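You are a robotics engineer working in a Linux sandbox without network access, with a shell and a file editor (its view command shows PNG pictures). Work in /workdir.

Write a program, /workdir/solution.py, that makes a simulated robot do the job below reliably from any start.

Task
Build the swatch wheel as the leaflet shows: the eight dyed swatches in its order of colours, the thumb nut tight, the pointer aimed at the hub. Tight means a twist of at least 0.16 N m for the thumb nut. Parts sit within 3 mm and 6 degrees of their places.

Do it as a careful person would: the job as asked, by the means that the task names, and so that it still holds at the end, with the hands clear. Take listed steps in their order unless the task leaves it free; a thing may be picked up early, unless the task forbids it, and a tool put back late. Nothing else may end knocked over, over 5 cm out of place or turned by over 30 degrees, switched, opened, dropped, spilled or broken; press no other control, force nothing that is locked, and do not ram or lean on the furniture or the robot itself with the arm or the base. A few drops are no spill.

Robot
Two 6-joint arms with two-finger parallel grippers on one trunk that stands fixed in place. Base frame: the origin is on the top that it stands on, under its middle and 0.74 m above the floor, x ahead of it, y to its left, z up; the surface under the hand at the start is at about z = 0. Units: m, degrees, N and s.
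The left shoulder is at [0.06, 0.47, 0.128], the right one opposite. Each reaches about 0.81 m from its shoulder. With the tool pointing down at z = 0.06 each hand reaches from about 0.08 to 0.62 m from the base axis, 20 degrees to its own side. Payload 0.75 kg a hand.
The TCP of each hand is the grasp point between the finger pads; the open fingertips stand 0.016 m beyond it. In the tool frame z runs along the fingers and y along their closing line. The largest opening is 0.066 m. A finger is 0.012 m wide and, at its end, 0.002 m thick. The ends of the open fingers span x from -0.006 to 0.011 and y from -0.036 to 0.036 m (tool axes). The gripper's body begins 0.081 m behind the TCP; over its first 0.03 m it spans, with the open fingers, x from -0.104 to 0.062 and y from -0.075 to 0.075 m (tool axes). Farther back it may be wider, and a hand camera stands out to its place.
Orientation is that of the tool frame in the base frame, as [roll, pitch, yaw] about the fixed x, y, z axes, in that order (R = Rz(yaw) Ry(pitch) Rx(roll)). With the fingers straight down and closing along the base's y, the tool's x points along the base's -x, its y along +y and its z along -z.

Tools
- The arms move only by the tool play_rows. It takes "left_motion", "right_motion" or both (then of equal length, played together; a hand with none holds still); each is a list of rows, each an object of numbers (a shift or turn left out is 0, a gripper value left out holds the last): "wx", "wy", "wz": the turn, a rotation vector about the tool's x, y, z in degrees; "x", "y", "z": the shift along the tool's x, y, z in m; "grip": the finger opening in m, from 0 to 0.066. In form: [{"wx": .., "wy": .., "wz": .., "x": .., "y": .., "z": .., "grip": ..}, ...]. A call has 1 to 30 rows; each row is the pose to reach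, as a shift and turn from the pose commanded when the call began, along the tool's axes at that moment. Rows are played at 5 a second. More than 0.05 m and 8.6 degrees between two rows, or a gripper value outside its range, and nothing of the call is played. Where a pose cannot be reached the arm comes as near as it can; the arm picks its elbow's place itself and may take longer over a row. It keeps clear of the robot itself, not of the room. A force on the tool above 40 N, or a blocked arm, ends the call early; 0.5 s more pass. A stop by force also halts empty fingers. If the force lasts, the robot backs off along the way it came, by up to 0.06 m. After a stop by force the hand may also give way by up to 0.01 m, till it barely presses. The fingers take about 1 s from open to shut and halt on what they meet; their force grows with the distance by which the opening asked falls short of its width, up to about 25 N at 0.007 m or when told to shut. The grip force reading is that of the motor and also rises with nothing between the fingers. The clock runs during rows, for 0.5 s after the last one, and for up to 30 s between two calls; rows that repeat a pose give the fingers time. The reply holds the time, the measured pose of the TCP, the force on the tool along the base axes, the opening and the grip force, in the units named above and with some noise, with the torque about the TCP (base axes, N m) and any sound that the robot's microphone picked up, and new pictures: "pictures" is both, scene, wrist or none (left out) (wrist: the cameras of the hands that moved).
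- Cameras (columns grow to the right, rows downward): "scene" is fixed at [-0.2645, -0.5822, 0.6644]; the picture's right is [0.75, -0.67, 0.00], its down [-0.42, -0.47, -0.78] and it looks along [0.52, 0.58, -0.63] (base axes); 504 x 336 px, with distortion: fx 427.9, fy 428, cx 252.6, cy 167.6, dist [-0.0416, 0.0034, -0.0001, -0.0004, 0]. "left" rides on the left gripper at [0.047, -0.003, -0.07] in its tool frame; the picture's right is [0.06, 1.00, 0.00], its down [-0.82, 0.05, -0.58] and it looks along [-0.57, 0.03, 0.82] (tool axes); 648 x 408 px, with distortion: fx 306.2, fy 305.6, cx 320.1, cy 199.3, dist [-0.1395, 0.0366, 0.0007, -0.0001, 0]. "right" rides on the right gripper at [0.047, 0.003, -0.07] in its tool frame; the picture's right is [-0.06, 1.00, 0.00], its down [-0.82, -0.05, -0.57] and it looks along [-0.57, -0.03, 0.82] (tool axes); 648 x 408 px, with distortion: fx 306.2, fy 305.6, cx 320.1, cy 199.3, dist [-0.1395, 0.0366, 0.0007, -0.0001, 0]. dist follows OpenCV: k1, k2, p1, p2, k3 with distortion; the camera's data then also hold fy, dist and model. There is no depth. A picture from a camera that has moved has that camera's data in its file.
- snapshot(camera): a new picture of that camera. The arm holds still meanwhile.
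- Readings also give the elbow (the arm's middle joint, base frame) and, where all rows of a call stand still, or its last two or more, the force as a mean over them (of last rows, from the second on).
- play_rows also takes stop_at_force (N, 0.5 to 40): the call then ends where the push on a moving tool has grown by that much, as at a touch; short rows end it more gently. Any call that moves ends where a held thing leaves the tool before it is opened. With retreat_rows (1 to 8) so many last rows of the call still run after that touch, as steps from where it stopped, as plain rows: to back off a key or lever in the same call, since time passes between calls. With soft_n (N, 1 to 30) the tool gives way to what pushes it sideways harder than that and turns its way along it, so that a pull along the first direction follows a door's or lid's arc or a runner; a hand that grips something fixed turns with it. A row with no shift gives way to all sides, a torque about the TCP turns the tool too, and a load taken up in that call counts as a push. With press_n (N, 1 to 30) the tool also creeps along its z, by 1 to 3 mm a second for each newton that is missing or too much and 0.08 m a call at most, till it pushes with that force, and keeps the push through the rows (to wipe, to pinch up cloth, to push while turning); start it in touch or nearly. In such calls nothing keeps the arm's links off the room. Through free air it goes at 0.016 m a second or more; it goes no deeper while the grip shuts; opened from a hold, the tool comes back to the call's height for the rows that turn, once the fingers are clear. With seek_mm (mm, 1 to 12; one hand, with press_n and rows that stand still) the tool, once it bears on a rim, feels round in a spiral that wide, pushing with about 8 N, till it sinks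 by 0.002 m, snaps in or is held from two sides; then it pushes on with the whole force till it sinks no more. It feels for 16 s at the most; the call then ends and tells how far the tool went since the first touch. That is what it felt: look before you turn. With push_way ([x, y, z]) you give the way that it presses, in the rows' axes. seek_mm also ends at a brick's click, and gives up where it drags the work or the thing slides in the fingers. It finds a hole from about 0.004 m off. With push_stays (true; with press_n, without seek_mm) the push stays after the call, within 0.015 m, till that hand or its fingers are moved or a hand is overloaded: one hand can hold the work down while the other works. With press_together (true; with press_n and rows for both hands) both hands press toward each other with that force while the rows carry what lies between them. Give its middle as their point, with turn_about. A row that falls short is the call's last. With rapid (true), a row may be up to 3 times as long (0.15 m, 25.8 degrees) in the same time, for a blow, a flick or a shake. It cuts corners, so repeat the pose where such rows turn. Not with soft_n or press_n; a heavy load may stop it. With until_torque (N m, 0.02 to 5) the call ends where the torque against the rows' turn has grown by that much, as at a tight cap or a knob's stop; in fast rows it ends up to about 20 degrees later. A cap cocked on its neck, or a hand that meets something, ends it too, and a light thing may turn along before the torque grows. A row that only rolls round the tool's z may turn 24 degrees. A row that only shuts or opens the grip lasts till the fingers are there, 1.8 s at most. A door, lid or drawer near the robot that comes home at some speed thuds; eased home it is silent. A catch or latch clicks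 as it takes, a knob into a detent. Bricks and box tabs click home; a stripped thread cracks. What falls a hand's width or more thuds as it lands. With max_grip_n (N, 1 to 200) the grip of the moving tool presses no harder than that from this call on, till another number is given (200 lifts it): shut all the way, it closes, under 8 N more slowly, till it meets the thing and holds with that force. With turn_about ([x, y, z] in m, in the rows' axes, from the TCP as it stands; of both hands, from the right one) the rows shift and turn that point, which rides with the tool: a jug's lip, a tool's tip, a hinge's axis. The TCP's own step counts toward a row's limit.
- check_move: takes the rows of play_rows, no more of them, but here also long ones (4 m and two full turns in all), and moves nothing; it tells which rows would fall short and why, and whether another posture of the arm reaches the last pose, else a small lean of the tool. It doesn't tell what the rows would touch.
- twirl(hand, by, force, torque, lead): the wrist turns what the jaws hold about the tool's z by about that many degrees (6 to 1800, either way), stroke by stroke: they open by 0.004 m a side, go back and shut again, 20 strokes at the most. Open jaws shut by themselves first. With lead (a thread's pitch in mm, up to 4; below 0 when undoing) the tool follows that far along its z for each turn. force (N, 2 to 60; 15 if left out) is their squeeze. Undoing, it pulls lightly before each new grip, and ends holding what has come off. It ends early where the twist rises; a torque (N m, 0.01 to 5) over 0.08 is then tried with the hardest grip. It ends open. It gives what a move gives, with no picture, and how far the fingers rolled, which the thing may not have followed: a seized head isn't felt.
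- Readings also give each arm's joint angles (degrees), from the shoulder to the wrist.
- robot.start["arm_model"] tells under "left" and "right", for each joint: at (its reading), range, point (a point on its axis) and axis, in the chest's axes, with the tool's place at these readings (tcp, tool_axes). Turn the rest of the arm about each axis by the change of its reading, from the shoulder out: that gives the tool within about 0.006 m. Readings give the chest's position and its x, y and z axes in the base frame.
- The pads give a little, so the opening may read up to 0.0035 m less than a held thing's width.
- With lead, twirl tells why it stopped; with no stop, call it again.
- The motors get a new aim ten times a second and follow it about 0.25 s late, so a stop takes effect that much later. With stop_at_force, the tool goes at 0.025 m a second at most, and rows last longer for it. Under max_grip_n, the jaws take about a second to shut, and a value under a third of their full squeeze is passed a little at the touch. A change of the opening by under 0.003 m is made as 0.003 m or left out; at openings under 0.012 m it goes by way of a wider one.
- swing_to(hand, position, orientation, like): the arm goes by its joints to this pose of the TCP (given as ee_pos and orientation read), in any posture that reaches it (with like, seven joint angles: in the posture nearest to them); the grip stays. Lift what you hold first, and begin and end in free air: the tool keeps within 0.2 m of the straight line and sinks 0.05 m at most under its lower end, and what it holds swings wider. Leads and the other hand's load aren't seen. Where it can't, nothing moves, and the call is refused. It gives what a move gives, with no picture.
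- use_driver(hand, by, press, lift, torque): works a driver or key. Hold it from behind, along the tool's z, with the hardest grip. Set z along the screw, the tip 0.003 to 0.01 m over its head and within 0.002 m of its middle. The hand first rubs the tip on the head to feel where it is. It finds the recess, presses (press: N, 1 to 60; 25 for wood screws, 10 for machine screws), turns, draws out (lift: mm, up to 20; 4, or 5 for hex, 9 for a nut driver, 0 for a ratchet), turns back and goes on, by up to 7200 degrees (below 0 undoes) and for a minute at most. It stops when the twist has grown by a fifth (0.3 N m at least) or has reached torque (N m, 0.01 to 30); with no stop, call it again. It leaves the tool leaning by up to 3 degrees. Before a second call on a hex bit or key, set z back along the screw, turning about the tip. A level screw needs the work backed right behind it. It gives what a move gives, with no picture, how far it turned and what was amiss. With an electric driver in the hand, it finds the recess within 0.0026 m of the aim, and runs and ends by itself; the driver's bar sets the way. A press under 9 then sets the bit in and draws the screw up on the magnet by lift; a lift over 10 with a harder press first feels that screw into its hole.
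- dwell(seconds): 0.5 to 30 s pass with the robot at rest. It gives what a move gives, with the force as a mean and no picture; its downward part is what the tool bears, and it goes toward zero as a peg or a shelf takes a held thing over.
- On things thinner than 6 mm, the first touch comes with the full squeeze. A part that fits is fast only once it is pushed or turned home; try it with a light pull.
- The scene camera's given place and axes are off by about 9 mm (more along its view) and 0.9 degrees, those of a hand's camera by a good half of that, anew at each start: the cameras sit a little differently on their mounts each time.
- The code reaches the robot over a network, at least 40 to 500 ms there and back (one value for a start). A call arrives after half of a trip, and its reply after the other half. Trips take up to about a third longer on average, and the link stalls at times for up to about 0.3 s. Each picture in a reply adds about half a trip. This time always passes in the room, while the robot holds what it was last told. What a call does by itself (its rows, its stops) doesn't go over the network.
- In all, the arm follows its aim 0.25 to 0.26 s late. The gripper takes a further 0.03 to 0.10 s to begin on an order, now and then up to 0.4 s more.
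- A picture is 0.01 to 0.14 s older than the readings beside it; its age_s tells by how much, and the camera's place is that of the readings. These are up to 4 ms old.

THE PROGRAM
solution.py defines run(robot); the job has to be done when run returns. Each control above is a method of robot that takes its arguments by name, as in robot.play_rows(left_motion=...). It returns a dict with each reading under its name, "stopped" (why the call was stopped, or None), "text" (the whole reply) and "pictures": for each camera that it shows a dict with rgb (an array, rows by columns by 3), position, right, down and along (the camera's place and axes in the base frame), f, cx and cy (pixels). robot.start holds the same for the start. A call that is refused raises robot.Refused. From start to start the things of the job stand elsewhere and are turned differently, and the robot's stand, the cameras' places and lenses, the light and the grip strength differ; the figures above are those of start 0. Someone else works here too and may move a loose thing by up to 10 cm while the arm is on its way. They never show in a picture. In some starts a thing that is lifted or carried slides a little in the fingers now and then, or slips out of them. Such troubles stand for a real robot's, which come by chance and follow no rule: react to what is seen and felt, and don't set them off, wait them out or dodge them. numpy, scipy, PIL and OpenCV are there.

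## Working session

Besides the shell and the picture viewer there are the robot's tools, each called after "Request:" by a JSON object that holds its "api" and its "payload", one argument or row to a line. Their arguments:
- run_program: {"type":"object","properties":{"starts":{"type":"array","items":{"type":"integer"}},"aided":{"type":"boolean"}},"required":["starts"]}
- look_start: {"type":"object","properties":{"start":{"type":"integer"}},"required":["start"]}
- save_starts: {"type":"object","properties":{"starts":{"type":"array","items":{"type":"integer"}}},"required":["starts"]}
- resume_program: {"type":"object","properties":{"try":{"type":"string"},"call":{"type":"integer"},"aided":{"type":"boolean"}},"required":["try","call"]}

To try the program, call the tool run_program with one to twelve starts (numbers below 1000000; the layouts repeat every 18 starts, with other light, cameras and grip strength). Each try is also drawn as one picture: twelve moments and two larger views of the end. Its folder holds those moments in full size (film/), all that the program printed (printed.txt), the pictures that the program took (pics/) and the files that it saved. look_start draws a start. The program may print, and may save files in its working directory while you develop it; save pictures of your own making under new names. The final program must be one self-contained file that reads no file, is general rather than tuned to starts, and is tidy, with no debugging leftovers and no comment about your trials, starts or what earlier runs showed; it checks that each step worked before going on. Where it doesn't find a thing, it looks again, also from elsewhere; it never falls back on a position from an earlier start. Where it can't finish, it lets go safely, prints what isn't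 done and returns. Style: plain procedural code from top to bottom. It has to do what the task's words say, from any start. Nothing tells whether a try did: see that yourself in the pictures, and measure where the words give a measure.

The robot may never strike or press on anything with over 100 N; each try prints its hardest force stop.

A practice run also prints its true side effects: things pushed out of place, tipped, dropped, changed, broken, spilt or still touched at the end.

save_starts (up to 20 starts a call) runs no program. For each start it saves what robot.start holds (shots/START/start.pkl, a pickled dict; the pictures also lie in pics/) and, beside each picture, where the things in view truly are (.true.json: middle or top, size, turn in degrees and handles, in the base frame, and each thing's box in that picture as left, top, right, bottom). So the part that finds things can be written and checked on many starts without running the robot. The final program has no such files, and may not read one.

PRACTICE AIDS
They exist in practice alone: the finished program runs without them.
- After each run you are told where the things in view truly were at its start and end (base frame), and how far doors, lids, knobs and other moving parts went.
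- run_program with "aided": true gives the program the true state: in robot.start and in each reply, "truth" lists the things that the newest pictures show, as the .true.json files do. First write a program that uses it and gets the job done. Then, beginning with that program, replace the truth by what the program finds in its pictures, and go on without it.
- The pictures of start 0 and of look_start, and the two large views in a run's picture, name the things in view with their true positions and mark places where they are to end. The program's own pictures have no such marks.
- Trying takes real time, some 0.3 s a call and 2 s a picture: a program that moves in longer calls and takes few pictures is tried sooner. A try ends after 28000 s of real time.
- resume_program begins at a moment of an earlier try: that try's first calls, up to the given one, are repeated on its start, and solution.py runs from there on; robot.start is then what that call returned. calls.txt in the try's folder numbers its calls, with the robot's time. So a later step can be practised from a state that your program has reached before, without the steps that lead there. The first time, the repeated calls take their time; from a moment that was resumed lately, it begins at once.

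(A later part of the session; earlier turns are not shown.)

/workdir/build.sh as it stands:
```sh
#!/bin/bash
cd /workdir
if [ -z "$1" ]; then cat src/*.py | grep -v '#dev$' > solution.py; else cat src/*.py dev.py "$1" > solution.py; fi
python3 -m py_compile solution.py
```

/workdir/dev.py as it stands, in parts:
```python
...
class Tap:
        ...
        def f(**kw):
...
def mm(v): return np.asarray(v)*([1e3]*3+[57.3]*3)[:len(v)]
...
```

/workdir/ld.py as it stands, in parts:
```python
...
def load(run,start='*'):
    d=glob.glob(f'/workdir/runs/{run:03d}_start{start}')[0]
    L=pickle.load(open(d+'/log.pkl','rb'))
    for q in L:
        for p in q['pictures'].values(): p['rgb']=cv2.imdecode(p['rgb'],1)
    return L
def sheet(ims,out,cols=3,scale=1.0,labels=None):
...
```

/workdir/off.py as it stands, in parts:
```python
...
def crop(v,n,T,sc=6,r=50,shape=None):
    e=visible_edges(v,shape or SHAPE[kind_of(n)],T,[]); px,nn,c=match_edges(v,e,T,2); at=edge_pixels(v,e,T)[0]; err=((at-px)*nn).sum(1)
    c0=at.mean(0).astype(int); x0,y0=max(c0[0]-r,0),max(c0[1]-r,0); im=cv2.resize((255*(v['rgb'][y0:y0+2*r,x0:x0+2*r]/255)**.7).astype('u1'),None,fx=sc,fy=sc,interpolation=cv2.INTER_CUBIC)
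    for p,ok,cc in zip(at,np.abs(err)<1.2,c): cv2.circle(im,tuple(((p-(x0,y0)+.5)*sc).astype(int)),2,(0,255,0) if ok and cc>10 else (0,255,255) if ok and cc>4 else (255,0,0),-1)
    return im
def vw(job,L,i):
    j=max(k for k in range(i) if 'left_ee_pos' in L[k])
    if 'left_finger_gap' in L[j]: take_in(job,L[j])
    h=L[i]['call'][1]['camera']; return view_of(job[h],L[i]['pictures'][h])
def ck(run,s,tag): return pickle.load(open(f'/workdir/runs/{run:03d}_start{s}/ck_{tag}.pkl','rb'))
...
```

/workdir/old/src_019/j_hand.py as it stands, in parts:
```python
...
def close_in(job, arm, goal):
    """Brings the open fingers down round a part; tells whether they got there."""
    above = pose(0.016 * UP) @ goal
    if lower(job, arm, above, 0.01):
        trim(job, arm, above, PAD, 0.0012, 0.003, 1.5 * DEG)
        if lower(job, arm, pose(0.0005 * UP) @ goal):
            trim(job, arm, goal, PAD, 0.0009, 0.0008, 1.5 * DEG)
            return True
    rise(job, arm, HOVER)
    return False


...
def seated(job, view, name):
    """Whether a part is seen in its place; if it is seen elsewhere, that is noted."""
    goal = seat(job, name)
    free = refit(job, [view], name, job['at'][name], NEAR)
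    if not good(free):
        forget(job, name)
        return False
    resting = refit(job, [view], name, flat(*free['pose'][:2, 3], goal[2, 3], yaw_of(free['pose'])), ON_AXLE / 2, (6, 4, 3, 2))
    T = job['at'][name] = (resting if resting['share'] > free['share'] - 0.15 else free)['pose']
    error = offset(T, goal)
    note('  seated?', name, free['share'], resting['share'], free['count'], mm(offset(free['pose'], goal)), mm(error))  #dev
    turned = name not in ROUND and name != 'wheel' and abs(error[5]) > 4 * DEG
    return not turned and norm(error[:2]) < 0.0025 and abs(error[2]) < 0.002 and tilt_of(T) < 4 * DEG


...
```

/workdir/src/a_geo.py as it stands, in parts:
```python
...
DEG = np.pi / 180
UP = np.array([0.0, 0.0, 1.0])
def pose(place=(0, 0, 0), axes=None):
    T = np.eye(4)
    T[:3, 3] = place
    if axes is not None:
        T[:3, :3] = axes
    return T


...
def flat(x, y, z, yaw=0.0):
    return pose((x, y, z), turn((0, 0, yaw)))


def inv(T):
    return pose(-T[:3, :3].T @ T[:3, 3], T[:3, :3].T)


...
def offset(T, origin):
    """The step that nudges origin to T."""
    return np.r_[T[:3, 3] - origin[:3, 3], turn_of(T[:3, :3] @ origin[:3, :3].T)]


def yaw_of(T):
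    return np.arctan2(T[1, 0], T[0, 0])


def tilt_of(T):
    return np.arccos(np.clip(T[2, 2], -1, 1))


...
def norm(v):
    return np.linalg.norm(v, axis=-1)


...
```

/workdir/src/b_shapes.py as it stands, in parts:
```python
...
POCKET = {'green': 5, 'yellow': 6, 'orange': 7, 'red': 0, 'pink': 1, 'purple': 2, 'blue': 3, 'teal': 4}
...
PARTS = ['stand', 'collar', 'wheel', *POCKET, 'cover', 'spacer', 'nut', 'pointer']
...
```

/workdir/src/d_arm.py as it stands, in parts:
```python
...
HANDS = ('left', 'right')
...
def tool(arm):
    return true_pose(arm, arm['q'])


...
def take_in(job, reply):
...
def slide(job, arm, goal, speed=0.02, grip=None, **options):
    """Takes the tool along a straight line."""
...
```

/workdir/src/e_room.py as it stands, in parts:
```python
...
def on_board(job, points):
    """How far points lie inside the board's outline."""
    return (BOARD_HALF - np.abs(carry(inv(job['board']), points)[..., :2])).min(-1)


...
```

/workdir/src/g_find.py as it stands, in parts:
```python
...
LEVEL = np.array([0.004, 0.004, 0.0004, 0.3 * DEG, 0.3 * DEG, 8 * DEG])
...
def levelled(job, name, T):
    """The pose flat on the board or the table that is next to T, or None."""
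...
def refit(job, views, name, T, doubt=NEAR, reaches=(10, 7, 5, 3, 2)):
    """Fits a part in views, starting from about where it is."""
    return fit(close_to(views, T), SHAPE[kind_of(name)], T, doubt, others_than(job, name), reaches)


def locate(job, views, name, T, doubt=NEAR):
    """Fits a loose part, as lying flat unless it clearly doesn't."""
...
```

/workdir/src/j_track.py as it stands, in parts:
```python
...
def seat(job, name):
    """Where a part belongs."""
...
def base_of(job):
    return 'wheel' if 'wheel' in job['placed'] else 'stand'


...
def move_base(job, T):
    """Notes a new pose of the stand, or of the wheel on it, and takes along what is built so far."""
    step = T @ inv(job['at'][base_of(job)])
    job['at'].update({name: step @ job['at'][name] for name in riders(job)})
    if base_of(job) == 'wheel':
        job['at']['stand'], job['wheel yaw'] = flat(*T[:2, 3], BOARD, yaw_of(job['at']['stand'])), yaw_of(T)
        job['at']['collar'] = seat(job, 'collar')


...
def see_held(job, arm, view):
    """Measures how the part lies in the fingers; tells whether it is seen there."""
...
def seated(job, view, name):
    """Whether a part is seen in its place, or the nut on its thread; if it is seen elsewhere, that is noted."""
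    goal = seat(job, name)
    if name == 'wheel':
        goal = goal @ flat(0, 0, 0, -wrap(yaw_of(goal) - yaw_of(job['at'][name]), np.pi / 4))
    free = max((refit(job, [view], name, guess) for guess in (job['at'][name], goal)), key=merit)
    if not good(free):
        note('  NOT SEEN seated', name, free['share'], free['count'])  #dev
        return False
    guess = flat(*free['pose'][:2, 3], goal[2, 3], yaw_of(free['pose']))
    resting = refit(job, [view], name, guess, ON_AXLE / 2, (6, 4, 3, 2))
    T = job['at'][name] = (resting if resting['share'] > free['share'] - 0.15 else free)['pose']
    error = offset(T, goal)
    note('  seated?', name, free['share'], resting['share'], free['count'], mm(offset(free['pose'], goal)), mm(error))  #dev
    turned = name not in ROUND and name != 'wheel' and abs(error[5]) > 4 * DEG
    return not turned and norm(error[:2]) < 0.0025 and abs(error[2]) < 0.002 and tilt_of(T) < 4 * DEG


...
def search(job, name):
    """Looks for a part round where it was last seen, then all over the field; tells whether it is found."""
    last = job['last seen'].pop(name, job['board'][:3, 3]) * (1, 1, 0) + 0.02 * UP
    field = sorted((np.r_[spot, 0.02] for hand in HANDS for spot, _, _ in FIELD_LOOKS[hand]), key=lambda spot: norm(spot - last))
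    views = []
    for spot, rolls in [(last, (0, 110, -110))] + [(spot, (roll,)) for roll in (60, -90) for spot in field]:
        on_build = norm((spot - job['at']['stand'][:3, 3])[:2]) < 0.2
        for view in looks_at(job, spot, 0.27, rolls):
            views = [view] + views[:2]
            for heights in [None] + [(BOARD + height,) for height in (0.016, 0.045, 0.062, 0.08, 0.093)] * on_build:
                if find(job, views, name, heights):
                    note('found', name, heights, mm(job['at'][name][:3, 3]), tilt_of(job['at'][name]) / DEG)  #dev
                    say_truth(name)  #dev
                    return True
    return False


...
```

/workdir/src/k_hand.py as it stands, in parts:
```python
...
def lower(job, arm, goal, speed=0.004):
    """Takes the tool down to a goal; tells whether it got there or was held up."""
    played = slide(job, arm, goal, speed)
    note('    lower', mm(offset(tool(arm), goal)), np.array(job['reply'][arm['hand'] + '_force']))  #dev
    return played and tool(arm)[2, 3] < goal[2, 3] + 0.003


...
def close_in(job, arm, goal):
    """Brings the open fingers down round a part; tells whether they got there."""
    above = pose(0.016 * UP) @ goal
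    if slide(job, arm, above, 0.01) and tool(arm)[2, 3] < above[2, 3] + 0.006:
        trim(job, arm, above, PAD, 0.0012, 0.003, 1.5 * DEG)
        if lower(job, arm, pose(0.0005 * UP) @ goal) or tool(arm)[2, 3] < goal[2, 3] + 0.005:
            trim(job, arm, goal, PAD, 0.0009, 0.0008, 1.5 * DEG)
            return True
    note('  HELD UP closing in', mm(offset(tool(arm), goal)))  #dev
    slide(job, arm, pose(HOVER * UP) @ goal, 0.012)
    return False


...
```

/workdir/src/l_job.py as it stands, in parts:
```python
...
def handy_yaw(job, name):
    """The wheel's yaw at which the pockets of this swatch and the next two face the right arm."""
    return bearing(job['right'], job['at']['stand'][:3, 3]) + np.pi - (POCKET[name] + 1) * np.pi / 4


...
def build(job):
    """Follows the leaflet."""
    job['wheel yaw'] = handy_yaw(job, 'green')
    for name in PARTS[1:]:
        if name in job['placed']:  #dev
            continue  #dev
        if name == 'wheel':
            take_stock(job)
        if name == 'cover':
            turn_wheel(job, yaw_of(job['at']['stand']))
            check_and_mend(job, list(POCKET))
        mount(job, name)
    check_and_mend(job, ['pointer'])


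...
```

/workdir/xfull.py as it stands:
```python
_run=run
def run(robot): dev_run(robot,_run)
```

```bash
cd /workdir; python3 - <<'EOF'
def sub(p,a,b):
    s=open(p).read(); assert a in s,(p,a); open(p,'w').write(s.replace(a,b))
sub('src/k_hand.py',"    return played and tool(arm)[2, 3] < goal[2, 3] + 0.003\n","    return played and tool(arm)[2, 3] < goal[2, 3] + 0.005\n")
sub('src/k_hand.py',"    if slide(job, arm, above, 0.01) and tool(arm)[2, 3] < above[2, 3] + 0.006:\n","    if lower(job, arm, above, 0.01):\n")
sub('src/k_hand.py',"        if lower(job, arm, pose(0.0005 * UP) @ goal) or tool(arm)[2, 3] < goal[2, 3] + 0.005:\n","        if lower(job, arm, pose(0.0005 * UP) @ goal):\n")
sub('src/j_track.py',"Whether a part is seen in its place, or the nut on its thread; if","Whether a part is seen in its place; if")
sub('src/l_job.py',"""            turn_wheel(job, yaw_of(job['at']['stand']))
            check_and_mend(job, list(POCKET))
""","""            check_and_mend(job, list(POCKET))
            turn_wheel(job, yaw_of(job['at']['stand']))
""")
sub('src/l_job.py',"""    job['wheel yaw'] = handy_yaw(job, 'green')
    for name in PARTS[1:]:""","""    job.setdefault('wheel yaw', handy_yaw(job, 'green'))
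    for name in PARTS[1:]:""")
EOF
cat > t13.py <<'EOF'
exec(open('off.py').read())
J=pickle.load(open('tmp/jobs.pkl','rb'))
o=[]
def note(*a): pass
def say_truth(n): pass
def checkpoint(*a): pass
def pick(job,arm,name,G):
    global LAST; LAST=(name,G); T=job['at'][name]@G; o.append(f"{name[:3]}:{arm['hand'][0]}{np.arccos(-T[2,2])/DEG:.0f}"); return True
def set_down(job,arm,P): job['at'][LAST[0]]=P; o[-1]+=f'>aside{P[:2,3]}t{tilt_of(P)/DEG:.0f}'; return True
def insert(job,arm): job['at'][LAST[0]]=seat(job,LAST[0]); return True
def turn_wheel(job,yaw): move_base(job,flat(*job['at']['wheel'][:3,3],yaw)); o.append('TURN')
def take_stock(job): pass
def check_and_mend(*a): pass
def screw_down(job): return True
def looks_at(*a): return ()
for s in map(int,sys.argv[1:]):
    job=J[s]; o=[]; job['tried']=[]; job['last seen']={}; job['placed']=[]; job.pop('wheel yaw',0); t=time.time()
    for h in HANDS: job[h]['holds']=None
    try: build(job)
    except Trouble as e: o.append(f'TROUBLE {e}')
    print(s,' '.join(o),f'{time.time()-t:.0f}s',flush=True)
EOF
(timeout 560 python3 t13.py 0 3 6 10 14 16 > tmp/a.txt 2>&1 &  timeout 560 python3 t13.py 1 4 7 11 15 > tmp/b.txt 2>&1; wait); cat tmp/a.txt tmp/b.txt
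```

```text
0 col:l0 whe:l0 gre:r14 yel:r0 ora:l14 TURN red:r0 pin:r0 pur:r0 TURN blu:r0 tea:r0 TURN cov:l0 spa:r20 nut:l0 poi:r0 3s
3 col:l9 spa:l0>aside[0.4  0.26]t0 whe:l0 gre:r0 yel:r1 ora:r0 TURN red:r0 pin:r0 pur:r0 blu:r20 TURN tea:r0 TURN cov:l0 spa:l0 nut:r30>aside[ 0.18 -0.02]t0 nut:l0 poi:r40>aside[ 0.4  -0.32]t0 poi:r0 9s
6 col:l0 whe:l0 gre:r0 yel:r0 ora:r0 red:r0 TURN pin:r0 pur:r0 blu:r0 tea:r0 TURN cov:l0 spa:r10 nut:r0>aside[ 0.22 -0.08]t0 nut:l0 poi:r40>aside[ 0.28 -0.12]t0 poi:l20 10s
10 col:r9 whe:l0 gre:r0 yel:r0 ora:r0 red:r0 pin:r10 TURN pur:r0 blu:r0 tea:r0 TURN cov:l0 spa:l0 nut:r0 poi:r40>aside[ 0.34 -0.36]t0 poi:r0 5s
14 col:l12 whe:l0 gre:r0 yel:r0 ora:l0 TURN red:r0 pin:r0 pur:r22 TURN blu:r0 tea:r0 TURN cov:l0 spa:l10 nut:r10>aside[ 0.18 -0.08]t0 nut:l0 poi:r0 6s
16 col:l0 whe:l0 gre:r0 yel:r0 ora:r14 TURN red:r0 pin:r0 pur:r0 TURN blu:r0 tea:r0 TURN cov:l0 spa:r20 nut:r10>aside[ 0.18 -0.06]t0 nut:l0 poi:r40>aside[ 0.44 -0.32]t0 poi:r0 6s
1 col:r0 whe:l0 gre:r0 yel:r0 ora:r0 red:r0 pin:r10 TURN pur:r0 blu:r0 tea:r0 TURN cov:l0 spa:l0 nut:r0 poi:r0 3s
4 col:l13 whe:l0 gre:r3 yel:r0 ora:r0 TURN red:r0 pin:r13 pur:r0 TURN blu:r0 tea:r0 TURN cov:l0 spa:l0 nut:l0 poi:r0 4s
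7 col:l0 whe:l0 gre:r0 yel:r0 ora:r0 TURN red:r0 pin:r13 pur:r0 TURN blu:r0 tea:r0 TURN cov:l0 spa:r20 nut:r10>aside[0.16 0.  ]t0 nut:l0 poi:r0>aside[ 0.44 -0.28]t90 poi:r40>aside[ 0.38 -0.3 ]t0 poi:r0 7s
11 col:l13 whe:l0 gre:r0 yel:r0 ora:r0 TURN red:r0 pin:r0 pur:r21 TURN blu:r20 tea:r0 TURN cov:l0 spa:l0 nut:r20>aside[ 0.28 -0.06]t0 nut:l0 poi:r0 6s
15 col:l0 nut:l10>aside[0.3  0.16]t0 whe:l0 gre:r0 yel:r0 ora:r3 red:r0 TURN pin:r0 pur:r0 blu:r0 tea:r0 TURN cov:l0 spa:l0 nut:l0 poi:r40>aside[ 0.34 -0.36]t0 poi:r0 6s
```

```bash
cd /workdir; ./build.sh xfull.py; df -h . | tail -1
```

```text
/dev/vda        252G  2.4G   79G   3% /
```

Request:
{"api": "run_program", "payload": {
  "starts": [1,3,6,7,10,15],
  "aided": true
}}

```text
start 1: the program ran to its end; ended at 904 s after 446 calls; force stops 0; side effects: none; picture: runs/020_start1/film.png
truly, at the start (base frame, m): wheel stand middle [0.285, -0.012, 0.057], turned -90.0 degrees; bearing collar middle [0.116, -0.139, 0.01], turned -57.0 degrees; ribbed wheel middle [0.268, 0.397, 0.021], turned 28.0 degrees; red swatch middle [0.305, -0.27, 0.018], turned 0.0 degrees; orange swatch middle [0.21, -0.175, 0.018], turned -170.0 degrees; yellow swatch middle [0.4, -0.27, 0.018], turned -15.0 degrees; green swatch middle [0.191, -0.373, 0.018], turned -73.0 degrees; teal swatch middle [0.305, -0.175, 0.018], turned 175.0 degrees; blue swatch middle [0.423, -0.15, 0.018], turned 12.0 degrees; purple swatch middle [0.21, -0.27, 0.018], turned 165.0 degrees; pink swatch middle [0.319, -0.373, 0.018], turned -117.0 degrees; hub cover middle [0.421, 0.2, 0.018], turned 11.0 degrees; pointer post middle [0.445, -0.391, 0.043], turned 178.0 degrees; thumb nut middle [0.444, -0.055, 0.018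], turned 77.0 degrees
truly, at the end (base frame, m): wheel stand middle [0.285, -0.012, 0.057], turned -90.0 degrees; ribbed wheel middle [0.285, 0.02, 0.057], turned -89.0 degrees; red swatch middle [0.285, -0.044, 0.06], turned -90.0 degrees; orange swatch middle [0.241, -0.025, 0.06], turned -135.0 degrees; yellow swatch middle [0.222, 0.019, 0.06], turned -180.0 degrees; green swatch middle [0.239, 0.064, 0.06], turned 136.0 degrees; teal swatch middle [0.284, 0.083, 0.06], turned 91.0 degrees; blue swatch middle [0.329, 0.065, 0.06], turned 45.0 degrees; purple swatch middle [0.348, 0.021, 0.06], turned 1.0 degrees; pink swatch middle [0.33, -0.025, 0.06], turned -44.0 degrees; hub cover middle [0.285, 0.02, 0.079], turned 42.0 degrees; hub spacer middle [0.285, 0.02, 0.093], turned 76.0 degrees; pointer post middle [0.446, -0.391, 0.043], turned 178.0 degrees; thumb nut middle [0.285, 0.02, 0.11], turned -143.0 degrees
solution.py:1140: RuntimeWarning: invalid value encountered in arccos
  return 0.002 / room + 2 * DEG / spare + (np.arccos(-T[2, 2]) / (15 * DEG)) ** 2 + 0.03 * abs(joints_for(arm, T)[5])
Stopped: the wheel is not in sight. Not done: nut, pointer

start 3: the program ran to its end; ended at 634 s after 346 calls; force stops 0; side effects: none; picture: runs/020_start3/film.png
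truly, at the start (base frame, m): wheel stand middle [0.335, 0.038, 0.057], turned -90.0 degrees; bearing collar middle [0.205, 0.107, 0.016], turned 77.0 degrees; ribbed wheel middle [0.333, 0.411, 0.021], turned 115.0 degrees; red swatch middle [0.355, -0.22, 0.018], turned 0.0 degrees; orange swatch middle [0.217, -0.094, 0.018], turned 16.0 degrees; yellow swatch middle [0.514, -0.234, 0.018], turned -75.0 degrees; green swatch middle [0.26, -0.315, 0.018], turned 10.0 degrees; teal swatch middle [0.355, -0.125, 0.018], turned 175.0 degrees; blue swatch middle [0.479, -0.086, 0.018], turned -52.0 degrees; purple swatch middle [0.224, -0.21, 0.018], turned 82.0 degrees; pink swatch middle [0.365, -0.334, 0.018], turned 146.0 degrees; hub cover middle [0.46, 0.21, 0.018], turned -90.0 degrees; hub spacer middle [0.44, 0.105, 0.014], turned 36.0 degrees; pointer post middle [0.511, -0.407, 0.007], turned -169.0 degrees; thumb nut middle [0.465, 0.036, 0.018], turned -114.0 degrees; swatch board middle [0.365, 0.06, 0.005], turned -90.0 degrees
truly, at the end (base frame, m): wheel stand middle [0.335, 0.038, 0.057], turned -90.0 degrees; ribbed wheel middle [0.335, 0.071, 0.057], turned 108.0 degrees; red swatch middle [0.396, 0.089, 0.06], turned 18.0 degrees; orange swatch middle [0.391, 0.042, 0.06], turned -28.0 degrees; yellow swatch middle [0.354, 0.009, 0.06], turned -73.0 degrees; green swatch middle [0.306, 0.014, 0.06], turned -117.0 degrees; teal swatch middle [0.26, -0.117, 0.018], turned 178.0 degrees; blue swatch middle [0.279, 0.1, 0.06], turned 153.0 degrees; purple swatch middle [0.315, 0.131, 0.06], turned 108.0 degrees; pink swatch middle [0.364, 0.126, 0.06], turned 62.0 degrees; hub cover middle [0.46, 0.21, 0.018], turned -90.0 degrees; hub spacer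 middle [0.389, 0.263, 0.014], turned -15.0 degrees; pointer post middle [0.511, -0.407, 0.007], turned -169.0 degrees; thumb nut middle [0.465, 0.036, 0.018], turned -114.0 degrees; swatch board middle [0.365, 0.06, 0.005], turned -90.0 degrees; swatch leaflet middle [0.646, 0.101, 0.133], turned -89.0 degrees
EXC TypeError: can't multiply sequence by non-int of type 'numpy.bool'

start 6: the program ran to its end; ended at 152 s after 56 calls; force stops 0; side effects: none; picture: runs/020_start6/film.png
truly, at the start (base frame, m): wheel stand middle [0.276, 0.091, 0.057], turned 88.0 degrees; bearing collar middle [0.138, 0.08, 0.01], turned -100.0 degrees; ribbed wheel middle [0.291, 0.377, 0.021], turned 129.0 degrees; red swatch middle [0.291, -0.32, 0.018], turned -7.0 degrees; orange swatch middle [0.176, -0.167, 0.018], turned 123.0 degrees; yellow swatch middle [0.434, -0.297, 0.018], turned 66.0 degrees; green swatch middle [0.197, -0.404, 0.018], turned 95.0 degrees; teal swatch middle [0.305, -0.175, 0.018], turned 175.0 degrees; blue swatch middle [0.415, -0.163, 0.018], turned -127.0 degrees; purple swatch middle [0.176, -0.273, 0.018], turned 14.0 degrees; pink swatch middle [0.316, -0.416, 0.018], turned 120.0 degrees; hub cover middle [0.41, 0.16, 0.018], turned -90.0 degrees; hub spacer middle [0.406, -0.092, 0.014], turned -126.0 degrees; pointer post middle [0.371, -0.449, 0.007], turned -27.0 degrees; thumb nut middle [0.41, -0.009, 0.018], turned 51.0 degrees; swatch board middle [0.315, 0.01, 0.005], turned -90.0 degrees
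truly, at the end (base frame, m): wheel stand middle [0.276, 0.091, 0.057], turned 88.0 degrees; bearing collar middle [0.089, 0.134, 0.01], turned -101.0 degrees; ribbed wheel middle [0.291, 0.377, 0.021], turned 129.0 degrees; red swatch middle [0.291, -0.32, 0.018], turned -7.0 degrees; orange swatch middle [0.176, -0.167, 0.018], turned 123.0 degrees; yellow swatch middle [0.434, -0.297, 0.018], turned 66.0 degrees; green swatch middle [0.197, -0.404, 0.018], turned 95.0 degrees; teal swatch middle [0.305, -0.175, 0.018], turned 175.0 degrees; blue swatch middle [0.415, -0.163, 0.018], turned -127.0 degrees; purple swatch middle [0.176, -0.273, 0.018], turned 14.0 degrees; pink swatch middle [0.316, -0.416, 0.018], turned 120.0 degrees; hub cover middle [0.41, 0.16, 0.018], turned -90.0 degrees; hub spacer middle [0.406, -0.092, 0.014], turned -126.0 degrees; pointer post middle [0.371, -0.449, 0.007], turned -27.0 degrees; thumb nut middle [0.41, -0.009, 0.018], turned 51.0 degrees; swatch board middle [0.315, 0.01, 0.005], turned -90.0 degrees
EXC TypeError: can't multiply sequence by non-int of type 'numpy.bool'

start 7: the program ran to its end; ended at 209 s after 79 calls; force stops 0; side effects: none; picture: runs/020_start7/film.png
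truly, at the start (base frame, m): wheel stand middle [0.328, 0.047, 0.057], turned -91.0 degrees; bearing collar middle [0.231, 0.191, 0.019], turned -58.0 degrees; ribbed wheel middle [0.379, 0.446, 0.021], turned -131.0 degrees; red swatch middle [0.344, -0.211, 0.018], turned -1.0 degrees; orange swatch middle [0.25, -0.115, 0.018], turned -171.0 degrees; yellow swatch middle [0.437, -0.238, 0.018], turned -105.0 degrees; green swatch middle [0.265, -0.31, 0.018], turned 25.0 degrees; teal swatch middle [0.345, -0.116, 0.018], turned 174.0 degrees; blue swatch middle [0.44, -0.118, 0.018], turned -6.0 degrees; purple swatch middle [0.248, -0.21, 0.018], turned 164.0 degrees; pink swatch middle [0.37, -0.37, 0.016], turned 58.0 degrees; hub cover middle [0.456, 0.217, 0.018], turned -91.0 degrees; hub spacer middle [0.501, -0.049, 0.014], turned -131.0 degrees; pointer post middle [0.537, -0.304, 0.007], turned 81.0 degrees; thumb nut middle [0.429, 0.002, 0.018], turned 175.0 degrees; swatch board middle [0.358, 0.068, 0.005], turned -91.0 degrees
truly, at the end (base frame, m): wheel stand middle [0.328, 0.047, 0.057], turned -91.0 degrees; ribbed wheel middle [0.354, 0.377, 0.021], turned -129.0 degrees; red swatch middle [0.344, -0.211, 0.018], turned -1.0 degrees; orange swatch middle [0.25, -0.115, 0.018], turned -171.0 degrees; yellow swatch middle [0.437, -0.238, 0.018], turned -105.0 degrees; green swatch middle [0.265, -0.31, 0.018], turned 25.0 degrees; teal swatch middle [0.345, -0.116, 0.018], turned 174.0 degrees; blue swatch middle [0.44, -0.118, 0.018], turned -6.0 degrees; purple swatch middle [0.248, -0.21, 0.018], turned 164.0 degrees; pink swatch middle [0.37, -0.37, 0.016], turned 58.0 degrees; hub cover middle [0.456, 0.217, 0.018], turned -91.0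 degrees; hub spacer middle [0.501, -0.049, 0.014], turned -131.0 degrees; pointer post middle [0.537, -0.304, 0.007], turned 81.0 degrees; swatch board middle [0.358, 0.068, 0.005], turned -91.0 degrees
EXC TypeError: can't multiply sequence by non-int of type 'numpy.bool'

start 10: the program ran to its end; ended at 225 s after 86 calls; force stops 0; side effects: none; picture: runs/020_start10/film.png
truly, at the start (base frame, m): wheel stand middle [0.285, -0.012, 0.057], turned -90.0 degrees; bearing collar middle [0.152, -0.037, 0.015], turned 136.0 degrees; ribbed wheel middle [0.272, 0.361, 0.021], turned -66.0 degrees; red swatch middle [0.318, -0.28, 0.018], turned 171.0 degrees; orange swatch middle [0.184, -0.183, 0.018], turned -22.0 degrees; yellow swatch middle [0.4, -0.27, 0.018], turned -15.0 degrees; green swatch middle [0.226, -0.317, 0.018], turned 38.0 degrees; teal swatch middle [0.305, -0.175, 0.018], turned 175.0 degrees; blue swatch middle [0.4, -0.175, 0.018], turned -5.0 degrees; purple swatch middle [0.125, -0.315, 0.009], turned 81.0 degrees; pink swatch middle [0.327, -0.399, 0.018], turned 74.0 degrees; hub cover middle [0.41, 0.16, 0.018], turned -90.0 degrees; hub spacer middle [0.41, 0.084, 0.014], turned -35.0 degrees; pointer post middle [0.501, -0.387, 0.007], turned -55.0 degrees; thumb nut middle [0.451, -0.08, 0.018], turned 157.0 degrees
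truly, at the end (base frame, m): wheel stand middle [0.285, -0.012, 0.057], turned -90.0 degrees; bearing collar middle [0.285, 0.02, 0.035], turned 3.0 degrees; ribbed wheel middle [0.272, 0.361, 0.021], turned -65.0 degrees; red swatch middle [0.318, -0.28, 0.018], turned 171.0 degrees; orange swatch middle [0.184, -0.183, 0.018], turned -22.0 degrees; yellow swatch middle [0.4, -0.27, 0.018], turned -15.0 degrees; green swatch middle [0.226, -0.317, 0.018], turned 38.0 degrees; teal swatch middle [0.305, -0.175, 0.018], turned 175.0 degrees; blue swatch middle [0.4, -0.175, 0.018], turned -5.0 degrees; purple swatch middle [0.125, -0.315, 0.009], turned 81.0 degrees; pink swatch middle [0.327, -0.399, 0.018], turned 74.0 degrees; hub cover middle [0.41, 0.16, 0.018], turned -90.0 degrees; hub spacer middle [0.41, 0.084, 0.014], turned -35.0 degrees; pointer post middle [0.501, -0.387, 0.007], turned -55.0 degrees; thumb nut middle [0.451, -0.08, 0.018], turned 157.0 degrees; swatch board middle [0.315, 0.01, 0.005], turned -90.0 degrees
EXC TypeError: can't multiply sequence by non-int of type 'numpy.bool'

start 15: the program ran to its end; ended at 1024 s after 492 calls; force stops 0; side effects: none; picture: runs/020_start15/film.png
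truly, at the start (base frame, m): wheel stand middle [0.335, -0.012, 0.057], turned -90.0 degrees; ribbed wheel middle [0.312, 0.399, 0.021], turned 90.0 degrees; red swatch middle [0.355, -0.27, 0.018], turned 0.0 degrees; orange swatch middle [0.199, -0.093, 0.015], turned -81.0 degrees; yellow swatch middle [0.45, -0.27, 0.018], turned -15.0 degrees; green swatch middle [0.225, -0.359, 0.018], turned 110.0 degrees; teal swatch middle [0.355, -0.175, 0.018], turned 175.0 degrees; blue swatch middle [0.45, -0.175, 0.018], turned -5.0 degrees; purple swatch middle [0.26, -0.27, 0.018], turned 165.0 degrees; pink swatch middle [0.355, -0.365, 0.018], turned 5.0 degrees; hub cover middle [0.46, 0.16, 0.018], turned -90.0 degrees; hub spacer middle [0.452, 0.058, 0.014], turned 117.0 degrees; pointer post middle [0.454, -0.468, 0.022], turned -118.0 degrees; thumb nut middle [0.442, -0.018, 0.018], turned 110.0 degrees; swatch board middle [0.365, 0.01, 0.005], turned -90.0 degrees
truly, at the end (base frame, m): wheel stand middle [0.335, -0.012, 0.057], turned -90.0 degrees; ribbed wheel middle [0.335, 0.02, 0.057], turned -1.0 degrees; red swatch middle [0.334, -0.043, 0.06], turned -90.0 degrees; orange swatch middle [0.29, -0.024, 0.06], turned -136.0 degrees; yellow swatch middle [0.271, 0.021, 0.06], turned 179.0 degrees; green swatch middle [0.29, 0.065, 0.06], turned 135.0 degrees; teal swatch middle [0.337, 0.083, 0.06], turned 89.0 degrees; blue swatch middle [0.38, 0.063, 0.06], turned 44.0 degrees; purple swatch middle [0.399, 0.019, 0.06], turned -1.0 degrees; pink swatch middle [0.38, -0.026, 0.06], turned -46.0 degrees; hub cover middle [0.335, 0.02, 0.079], turned -54.0 degrees; hub spacer middle [0.335, 0.02, 0.093], turned 45.0 degrees; pointer post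 middle [0.335, -0.083, 0.051], turned -90.0 degrees; thumb nut middle [0.335, 0.02, 0.107], turned 168.0 degrees
The swatch wheel is built.
```

```bash
cd /workdir; cat > nn.sh <<'EOF'
#!/bin/bash
# nn.sh RUN START... : the unusual lines of the notes
r=$(printf %03d $1); shift
for s in "$@"; do echo "== $s"; grep -E 'LOST|FORGET|FAILED|NOT SEEN|HELD UP|WRONG|PUT AWAY|MEND|STOPPED|TEXT|REFUSED|found|missing|aside|tight travel|circle 4|Error|real' runs/${r}_start$s/notes.txt | grep -v 'torque grew' | cut -c1-${W:-170}; done
EOF
chmod +x nn.sh; ./nn.sh 20 1 3 6 7 10 15; tail -32 runs/020_start1/notes.txt | cut -c1-150; tail -16 runs/020_start10/notes.txt | cut -c1-150
```

```text
== 1
[104 242s] FAILED TRY green
[104 242s] PUT AWAY green
[134 293s] FAILED TRY green
[150 343s] FAILED TRY green
[431 861s] FAILED TRY nut
[437 872s] FAILED TRY nut
[444 893s] STOPPED the wheel is not in sight
[446 904s] real 962.58 cpu 66.47
== 3
[73 187s] set aside spacer [400. 260.   9.]
[203 401s] FAILED TRY red
[224 443s] FAILED TRY red
[224 443s] PUT AWAY red
[344 631s]   FORGET teal
[344 631s] FAILED TRY teal
TypeError: can't multiply sequence by non-int of type 'numpy.bool'
[346 634s] real 647.64 cpu 57.79
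== 6
[54 150s]   FORGET collar
[54 150s] FAILED TRY collar
TypeError: can't multiply sequence by non-int of type 'numpy.bool'
[56 152s] real 176.29 cpu 32.71
== 7
[77 205s]   FORGET wheel
[77 205s] FAILED TRY wheel
TypeError: can't multiply sequence by non-int of type 'numpy.bool'
[79 209s] real 240.31 cpu 40.26
== 10
[52 154s]   tight travel 0.01
[61 171s]   tight travel 0.01
[82 220s]   TEXT play_rows stopped in row 5 (left hand): the held thing left the tool; the commanded pose is now the measured one stopped in row 5 (left hand): the held t
[82 220s]   LOST wheel 0.00
[82 220s]   FORGET wheel
[83 221s] FAILED TRY wheel
TypeError: can't multiply sequence by non-int of type 'numpy.bool'
[86 225s] real 245.85 cpu 37.21
== 15
[74 207s] set aside nut [300. 160.   9.]
[449 932s] set aside pointer [ 340. -360.    9.]
[492 1024s] real 1117.12 cpu 55.90
[394 773s]     lower [-0.13 -0.15  1.9   0.07  0.06  0.08] [3.3 7.8 6.4]
[398 780s]   base 0.8576382 544 [-0.58  0.76 -0.07 -0.04 -0.07 -0.06]
[398 780s]   seated? nut 0.88774604 0.46361747 94 [ 0.    0.5   7.14 -0.55  0.69 99.79] [ 0.    0.5   7.14 -0.55  0.69 99.79]
[401 791s]   base 0.89186084 475 [ 0.22 -0.21 -0.01  0.25 -0.02 -0.01]
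[402 793s]     lower [ 1.8   0.39  1.11 -0.12 -0.14  0.07] [ 1.7 -1.5  3. ]
[403 794s]     trim 1 [ 1.08  0.79  0.78 -0.03  0.13  0.07]
[404 796s]     lower [ 1.2   0.96  0.1  -0.17 -0.05  0.14] [0.5 1.  1.2]
[405 797s]     trim 1 [ 0.67  0.84  0.38 -0.16  0.18  0.14]
[407 800s]   base 0.8596747 401 [ 0.24  0.08 -0.3  -0.37  0.19  0.01]
[407 800s]     trim 0 [-0.59 -0.61  0.45 -0.37  0.48 -0.  ]
[411 814s]     twist 159.56 0.09 0.01 30.40
[414 820s]   base 0.80786115 401 [-0.08  0.08 -0.38 -0.11 -0.05 -0.  ]
[414 820s]     trim 0 [ 0.25 -0.22  0.78 -0.32  0.57 -0.  ]
[418 834s]     twist 159.40 0.06 0.02 30.90
[421 840s]   base 0.72680676 435 [ 0.26  0.1  -0.35 -0.09 -0.3  -0.02]
[422 841s]     trim 1 [ 0.34 -0.64  0.45 -0.07  0.54  0.  ]
[426 853s]     twist 159.87 0.03 0.03 30.30
[429 859s]   base 0.43710896 440 [ 0.29 -1.15  1.5  -1.09  0.11 -0.03]
[431 861s]   base 0.48688138 590 [-0.49 -0.99  1.37 -0.58 -0.    0.33]
[431 861s] FAILED TRY nut
[433 867s]   base 0.64388573 931 [-0.38 -0.28  0.15  1.31  1.17 -0.07]
[433 867s]   colours [7.89 0.   0.   0.   0.   0.   0.   0.  ]
[437 872s]   base 0.30342695 563 [ 2.46  0.72  1.62 -1.25 -1.25  1.34]
[437 872s] FAILED TRY nut
[439 874s]   base 0.41589555 1035 [-0.47 -1.97  1.5  -1.54 -0.71 -0.59]
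[439 874s]   base 0.3934277 1045 [-0.15 -0.29  1.88 -0.08 -0.46  1.14]
[441 882s]   base 0.3739621 1056 [ 0.78 -0.02  1.99 -0.28 -1.24  0.35]
[441 882s]   base 0.35275456 1038 [ 0.89 -0.88  1.42  0.5  -0.64  0.47]
[444 893s]   base 0.37350646 1055 [-0.68 -1.    1.59 -1.76 -0.09 -0.31]
[444 893s]   base 0.35808286 1034 [ 1.36  1.11  1.94 -0.02  0.21  0.28]
[444 893s] STOPPED the wheel is not in sight
[446 904s] real 962.58 cpu 66.47
         ~~~~^^^^^
  File "solution.py", line 1867, in run
    build(job)
    ~~~~~^^^^^
  File "solution.py", line 1858, in build
    mount(job, name)
    ~~~~~^^^^^^^^^^^
  File "solution.py", line 1806, in mount
    search(job, other)
    ~~~~~~^^^^^^^^^^^^
  File "solution.py", line 1424, in search
    for heights in [None] + [(BOARD + height,) for height in (0.016, 0.045, 0.062, 0.08, 0.093)] * on_build:
                            ~~~~~~~~~~~~~~~~~~~~~~~~~~~~~~~~~~~~~~~~~~~~~~~~~~~~~~~~~~~~~~~~~~~~~^~~~~~~~~~
TypeError: can't multiply sequence by non-int of type 'numpy.bool'

[86 225s] real 245.85 cpu 37.21
```

```bash
cd /workdir; cat > sub.py <<'EOF'
def sub(p,a,b):
    p='/workdir/src/'+p if '/' not in p else p
    s=open(p).read(); assert s.count(a)==1,(p,a,s.count(a)); open(p,'w').write(s.replace(a,b))
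EOF
python3 - <<'EOF'
from sub import sub
sub('j_track.py',"    step = T @ inv(job['at'][base_of(job)])\n","    step = T @ np.linalg.inv(job['at'][base_of(job)])\n")
sub('j_track.py',"on_build = norm((spot - job['at']['stand'][:3, 3])[:2]) < 0.2","on_build = bool(norm((spot - job['at']['stand'][:3, 3])[:2]) < 0.2)")
sub('i_plan.py',"(np.arccos(-T[2, 2]) / (15 * DEG)) ** 2","((np.pi - tilt_of(T)) / (15 * DEG)) ** 2")
EOF
awk -F'[][ ]' '$2>=88 && $2<=172' runs/020_start1/notes.txt | cut -c1-150;  echo; awk -F'[][ ]' '$2>=186 && $2<=250' runs/020_start3/notes.txt | cut -c1-150
```

```text
[89 216s]     trim 4 [ 0.11 -0.69 -1.18 -0.47  0.15  0.12]
[90 217s]     lower [ 0.28  0.3  -0.1  -0.15  0.16  0.11] [ 1.9 -2.   1. ]
[91 219s]     lower [-0.12  0.67 -0.4  -0.16  0.16  0.08] [ 0.7 -0.5  2.2]
[92 222s]     lower [ 0.35  0.29 -0.7  -0.22  0.04  0.02] [ 0.  -0.8  1.1]
[95 225s]   base 0.72968197 49 [ 0.09  0.02 -0.02  0.06  0.06  0.13]
[95 225s]   seated? wheel 0.8758656 0.91631335 386 [ 0.02  0.1  -0.94  0.05 -0.19  0.08] [ 0.07  0.13 -0.75  0.09 -0.07 -0.1 ]
[95 225s]    truth wheel ([0.285, 0.02, 0.057], -24.0, 0, [0.045, 0.07]) 
[95 225s] CHECKPOINT wheel call 95
[95 225s] pick green right [ 32.33 -16.16 148.69   4.98  56.39  16.21]
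[98 234s]   loose green 0.98298645 66 [ 0.22 -0.27 -0.12  0.03 -0.01  0.16]
[99 236s]     lower [ 0.41  0.83  0.58 -0.09  0.2   0.22] [0.4 1.5 1.8]
[99 236s]     trim 0 [ 0.37  0.81  0.59 -0.09  0.2   0.22]
[100 238s]     lower [ 1.48  0.61  0.59 -0.    0.15  0.1 ] [-0.3  2.   2.5]
[101 239s]     trim 1 [ 0.29  0.04 -0.36 -0.31  0.59  0.13]
[104 242s]   held green 0.66 0.94146246 59 [ 1.7   0.6  -1.48  0.1  -2.06  0.04] gap 53.40
[104 242s] put green inf [ 66.28  24.04  86.96  11.92  59.01 134.13]
[104 242s] FAILED TRY green
[104 242s] PUT AWAY green
[104 242s] put green 0.90 [ 27.23  -7.87 141.75   8.74  56.94  25.11]
[106 244s]   held green 0.69 0.9322034 59 [ 0.02  0.11 -0.09 -0.06  0.02 -0.01] gap 53.40
[107 247s]     lower [ 1.71  0.74  0.5  -0.   -0.14  0.22] [0.8 1.7 2.9]
[107 247s]     trim 0 [ 1.76  0.72  1.48 -0.   -0.14  0.22]
[108 248s]     lower [ 1.67  1.07  2.59  0.12 -0.13  0.12] [-0.6 -0.5 15.7]
[111 251s]   loose green 0.8787879 66 [ 1.98 -0.06  3.11  0.2  -1.92  0.15]
[111 251s]    truth green ([0.225, -0.358, 0.018], -89.0, 0, [0.009, 0.027]) 
[114 259s]   base 0.7650651 603 [-0.07 -0.03  0.79  0.09  0.05  0.77]
[114 259s]   colours [0. 0. 0. 0. 0. 0. 0. 0.]
[117 267s] pick green right [  34.86  -18.37  149.52    0.66   46.25 -142.41]
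[119 273s]   loose green 1.0 88 [ 2.09  0.29 -2.15 -0.3   1.8   0.03]
[120 274s]     lower [ 0.82  0.98  0.61  0.04 -0.34 -0.04] [0.1 1.5 2.4]
[120 274s]     trim 0 [ 0.89  0.99  0.62  0.04 -0.34 -0.04]
[121 276s]     lower [ 1.09  0.39  0.21  0.1  -0.3   0.04] [-0.5  0.6  1.9]
[122 277s]     trim 1 [ 0.07 -0.36 -0.27 -0.18  0.12  0.03]
[125 280s]   held green 0.58 0.7434 78 [-0.77  0.26 -0.02  0.23 -0.15  0.22] gap 53.60
[125 280s] put green 1.38 [ 69.91  30.61  74.54   2.06  73.86 -38.79]
[127 285s]   held green 0.67 0.8478561 78 [ 0.04 -0.12  0.14  0.18 -0.15  0.07] gap 53.60
[127 285s]   base 0.7813746 251 [ 0.7  -0.49 -1.15 -0.    0.2   0.07]
[128 287s]     trim 1 [-0.69 -0.97 -0.58 -0.35 -0.02  0.14]
[129 288s]     lower [ 0.41  0.59  1.1  -0.22 -0.07  0.08] [0.1 0.5 3.1]
[130 289s]     trim 1 [ 0.23 -0.19  0.92 -0.44 -0.04  0.08]
[131 290s]     lower [ 0.5   1.23  2.88  0.01 -0.1   0.02] [1.5 1.4 6.4]
[134 293s]   base 0.8179035 306 [ 0.15  0.07 -0.1   0.08 -0.1  -0.37]
[134 293s]   seated? green 0.67528707 0.6182225 72 [ 1.31 -2.27  4.28  1.43 -0.46 -2.39] [ 0.28 -2.91 -0.   -0.17 -0.18 -0.57]
[134 293s] FAILED TRY green
[137 304s]   base 0.78644717 573 [-0.86  0.83  1.08 -0.2  -0.16 -0.28]
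[137 304s]   colours [0. 0. 0. 0. 0. 0. 0. 0.]
[142 317s]   base 0.7538177 488 [ 0.27 -0.85 -0.62  0.22  0.08 -0.27]
[142 317s]   seated? green 0.87142855 0.6515151 70 [ 1.35 -0.61  3.91  2.76 -8.36 -2.38] [ 1.35 -0.61  3.91  2.76 -8.36 -2.38]
[144 322s]   base 0.87416726 314 [ 0.46  0.93 -0.31 -0.29 -0.17  0.31]
[144 322s]   seated? green 0.90251005 0.70010334 97 [ 1.51  0.62  3.36 -0.72 -5.72 -0.54] [ 1.51  0.62  3.36 -0.72 -5.72 -0.54]
[147 331s]   base 0.77509475 453 [-1.36  0.1   0.57 -0.04 -0.16  0.14]
[147 331s]   seated? green 0.90123457 0.5135135 81 [ 0.96  0.64  4.08 -0.38 -4.69 -0.28] [ 0.96  0.64  4.08 -0.38 -4.69 -0.28]
[147 331s] pick green left [-69.98  41.89  55.76  -0.58  93.73   1.06]
[150 343s]   loose green 0.969697 66 [-0.19  4.62  4.41  1.16 -3.26  0.17]
[150 343s] FAILED TRY green
[152 346s]   base 0.79961896 548 [ 0.84 -0.13  0.29  0.22  0.29 -0.09]
[152 346s]   colours [0. 0. 0. 0. 0. 0. 0. 0.]
[157 359s]   base 0.7150278 514 [-0.25 -0.6  -0.55  0.15 -0.02 -0.08]
[157 359s]   seated? green 0.9142857 0.27649623 70 [ 1.55 -0.57  4.66  2.37 -9.49 -2.77] [ 1.55 -0.57  4.66  2.37 -9.49 -2.77]
[159 364s]   base 0.92033154 312 [ 0.86  0.72 -0.31 -0.33 -0.07  0.14]
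[159 364s]   seated? green 0.923277 0.6891892 94 [ 1.5   0.79  3.48 -0.59 -5.72 -0.5 ] [ 1.5   0.79  3.48 -0.59 -5.72 -0.5 ]
[162 373s]   base 0.7764879 439 [-1.46 -0.14  0.72  0.03 -0.17  0.14]
[162 373s]   seated? green 0.91431004 0.5135135 85 [ 0.86  0.89  4.21 -0.32 -4.52 -0.38] [ 0.86  0.89  4.21 -0.32 -4.52 -0.38]
[162 373s] pick green left [-71.39  32.13  71.89   3.04  77.48  -1.38]
[165 385s]   loose green 0.89534885 86 [-0.11  1.4   1.77  1.4  -2.75  0.97]
[166 387s]     lower [ 0.37 -0.07  0.08 -0.14  0.16  0.05] [-1.   0.8  1.8]
[166 387s]     trim 0 [ 0.34 -0.09  0.08 -0.14  0.16  0.05]
[167 388s]     lower [ 0.14 -0.31  0.98 -0.24  0.14  0.03] [ 1.4 -0.8  2. ]
[168 389s]     trim 1 [-0.42 -0.22 -0.35 -0.08  0.3   0.03]
[171 392s]   held green 0.64 0.87750334 78 [-1.84 -0.28  3.13  0.22 -2.57  0.59] gap 53.70
[171 392s] put green 0.72 [-70.18  33.94  68.94  -0.2   81.19  -0.37]

[188 377s]   loose red 1.0 88 [0.03 1.27 0.16 0.16 0.03 0.03]
[189 378s]     lower [-1.14  0.61  0.15  0.08  0.19 -0.07] [-1.9 -1.2  1.1]
[189 378s]     trim 0 [-1.18  0.63  0.15  0.08  0.19 -0.07]
[190 380s]     lower [ 0.06  1.69  0.02  0.1   0.2  -0.13] [0.5 0.7 3.1]
[191 381s]     trim 1 [ 0.25 -0.81  0.56 -0.61  0.13  0.26]
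[194 384s]   held red 0.64 0.81464607 82 [-1.2   0.23  0.26 -0.   -0.44  0.31] gap 53.40
[194 384s] put red 1.16 [ 66.87  47.81  43.46   1.62  88.52 -39.14]
[197 394s]   held red 0.63 0.78832525 81 [ 0.04  0.01  0.1  -0.02 -0.04  0.01] gap 53.40
[197 394s]   base 0.80451125 266 [ 0.24 -0.55 -0.14  0.36  0.52  0.16]
[198 395s]     trim 1 [-0.7   1.08  3.03 -0.44 -0.44 -0.03]
[199 397s]     lower [ 0.27  0.17 -6.52 -0.5   0.48 -0.05] [ 3.4 10.9  0.8]
[200 398s]     lower [ 0.89  0.87  2.53  0.16 -0.37  0.07] [ 4.4 10.6  5.3]
[203 401s]   base 0.8345145 379 [-0.47  0.02  0.35 -0.21 -0.28 -0.83]
[203 401s]   seated? red 0.9354839 0.32684046 93 [ 1.98 -0.12  3.71 -2.99 -4.86 -0.33] [ 1.98 -0.12  3.71 -2.99 -4.86 -0.33]
[203 401s] FAILED TRY red
[206 412s]   base 0.8222508 698 [-0.65  0.62  0.89 -0.44 -0.27  0.49]
[206 412s]   colours [3.   0.   0.   0.   0.11 0.   0.   0.  ]
[210 416s]   base 0.8527321 494 [ 0.14 -0.29 -0.87  0.06  0.13 -0.33]
[210 416s]   seated? red 0.9859155 0.5945946 71 [ 1.38  0.79  3.74 -0.83 -4.27  0.1 ] [ 1.38  0.79  3.74 -0.83 -4.27  0.1 ]
[212 421s]   base 0.78767145 575 [-0.17 -0.79  0.45  0.41 -0.23 -0.14]
[212 421s]   seated? red 0.90140843 0.6246812 71 [ 0.38 -0.92  6.49  4.72 -3.68 -0.19] [ 0.38 -0.92  6.49  4.72 -3.68 -0.19]
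[215 429s]   base 0.83067095 313 [ 0.96  0.4  -0.57 -0.27  0.16  0.34]
[215 429s]   seated? red 0.8396226 0.65560865 106 [ 2.47  0.52  4.58 -1.88 -6.85  0.29] [ 2.47  0.52  4.58 -1.88 -6.85  0.29]
[215 429s] pick red left [-62.89  30.55  74.52   3.14  83.9    8.66]
[217 434s]   loose red 0.9848485 66 [-0.33  0.99 -0.54  1.37  0.32  0.39]
[218 436s]     lower [ 2.93  0.74  0.19 -0.18 -0.23 -0.02] [0.1 1.3 0.8]
[219 437s]     trim 1 [-0.6   0.6   0.2  -0.15  0.7   0.06]
[220 438s]     lower [1.8  0.92 0.67 0.15 0.02 0.15] [0.2 0.5 1.8]
[221 440s]     trim 1 [-0.53 -0.03  0.18 -0.02  0.58  0.26]
[224 443s]   held red 0.69 0.95 60 [ 0.69  0.3  -0.86 -0.21 -0.41  0.55] gap 53.60
[224 443s] put red inf [-61.76  35.34  67.78   0.2   91.31   9.64]
[224 443s] FAILED TRY red
[224 443s] PUT AWAY red
[224 443s] put red 0.69 [-76.21  28.73  89.8    0.59  75.87  11.16]
[226 446s]   held red 0.70 0.9491525 59 [ 0.23  0.07 -0.22 -0.19  0.59  0.13] gap 53.60
[227 448s]     lower [-1.57 -1.2   0.3  -0.03 -0.1  -0.27] [-0.8 -0.8  2.3]
[227 448s]     trim 0 [-1.52 -1.21  1.3  -0.03 -0.1  -0.27]
[228 449s]     lower [-1.97 -1.68  2.5  -0.24  0.1  -0.15] [-0.4 -0.3  7.9]
[231 452s]   loose red 0.9848485 66 [-0.52 -1.78  2.46 -2.67 -0.56  0.32]
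[231 452s]    truth red ([0.15, 0.058, 0.009], -179.0, 0, [0.0, 0.018]) 
[233 456s]   base 0.79601544 731 [-0.92  0.66  0.91 -0.22 -0.03 -0.35]
[233 456s]   colours [3.   0.   0.   0.11 0.11 0.   0.   0.  ]
[235 458s] pick red left [-75.35  20.38 102.81  -2.04  57.61  13.43]
[237 461s]   loose red 1.0 88 [ 0.03 -0.31 -0.92  3.07  0.35  0.2 ]
[238 463s]     lower [-0.18 -1.88  0.24  0.12  0.   -0.13] [-1.8  5.5  0.7]
[239 464s]     trim 1 [-0.57 -1.01  0.29  0.32  0.11 -0.02]
[240 466s]     lower [ 0.14 -0.73  1.57  0.02 -0.16 -0.11] [ 0.2 -0.5  1.9]
[241 466s]     trim 1 [-0.12  0.68  0.06  0.52 -0.05 -0.19]
[244 470s]   held red 0.74 0.94346493 78 [-0.81 -0.07 -0.3   0.08  0.48 -0.09] gap 53.40
[244 470s] put red 1.69 [-60.94  26.45  82.01  -1.64  74.86  11.72]
[246 473s]   held red 0.72 0.908892 79 [-0.13  0.01  0.19 -0.04 -0.42  0.05] gap 53.40
[246 473s]   base 0.8340637 243 [ 0.19 -0.4  -0.79  0.15  0.08 -0.25]
[247 474s]     trim 1 [-0.09  0.17 -0.38  0.11 -0.4  -0.16]
[248 475s]     lower [-0.88 -1.75  0.45 -0.01 -0.01 -0.18] [-0.2 -0.7  1.9]
```

```bash
cd /workdir; cat > t20.py <<'EOF'
from off import *
L=load(20,1); job=ck(20,1,'wheel'); arm=job['right']
ims=[]
v=vw(job,L,98); T=locate(job,[v],'green',job['at']['green'])['pose']; ims.append(crop(v,'green',T,3,150)); print(tilt_of(T)/DEG,T[:3,3]*1e3)
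take_in(job,L[102]); held=inv(tool(arm))@T; print('held',mm(offset(held,np.eye(4))))
v=vw(job,L,104); ims.append(crop(v,'green',v['tool']@held,3,150))
arm['holds']=('green',held); see_held(job,arm,v); ims.append(crop(v,'green',job['at']['green'],3,150))
take_in(job,L[108]); arm['holds']=None; T=tool(arm)@held; print('set',T[:3,3]*1e3,tilt_of(T)/DEG)
v=vw(job,L,111); f=refit(job,[v],'green',T); print(f['share'],f['pose'][:3,3]*1e3,tilt_of(f['pose'])/DEG); ims.append(crop(v,'green',f['pose'],3,150))
g=refit(job,[v],'green',levelled(job,'green',f['pose']),LEVEL,(6,4,3,2)); print(g['share'],g['pose'][:3,3]*1e3, on_board(job,g['pose'][:3,3]))
sheet(ims,'tmp/pv.png',2,1)
EOF
python3 t20.py
```

```text
0.019993400482748516 [ 189.93 -374.83    9.18]
held [  -1.82    0.11   23.17 -121.84  121.58  -11.6 ]
  held green 0.6613505553941257 0.94090915 59 [ 1.73  0.52 -1.52  0.12 -2.02 -0.08] gap 53.400000000000006
set [ 223.05 -359.48    8.67] 1.927199663122135
1.0 [ 223.71 -359.98    9.52] 0.33520823220993334
1.0 [ 223.84 -359.97    9.31] 0.061750328529233345
```

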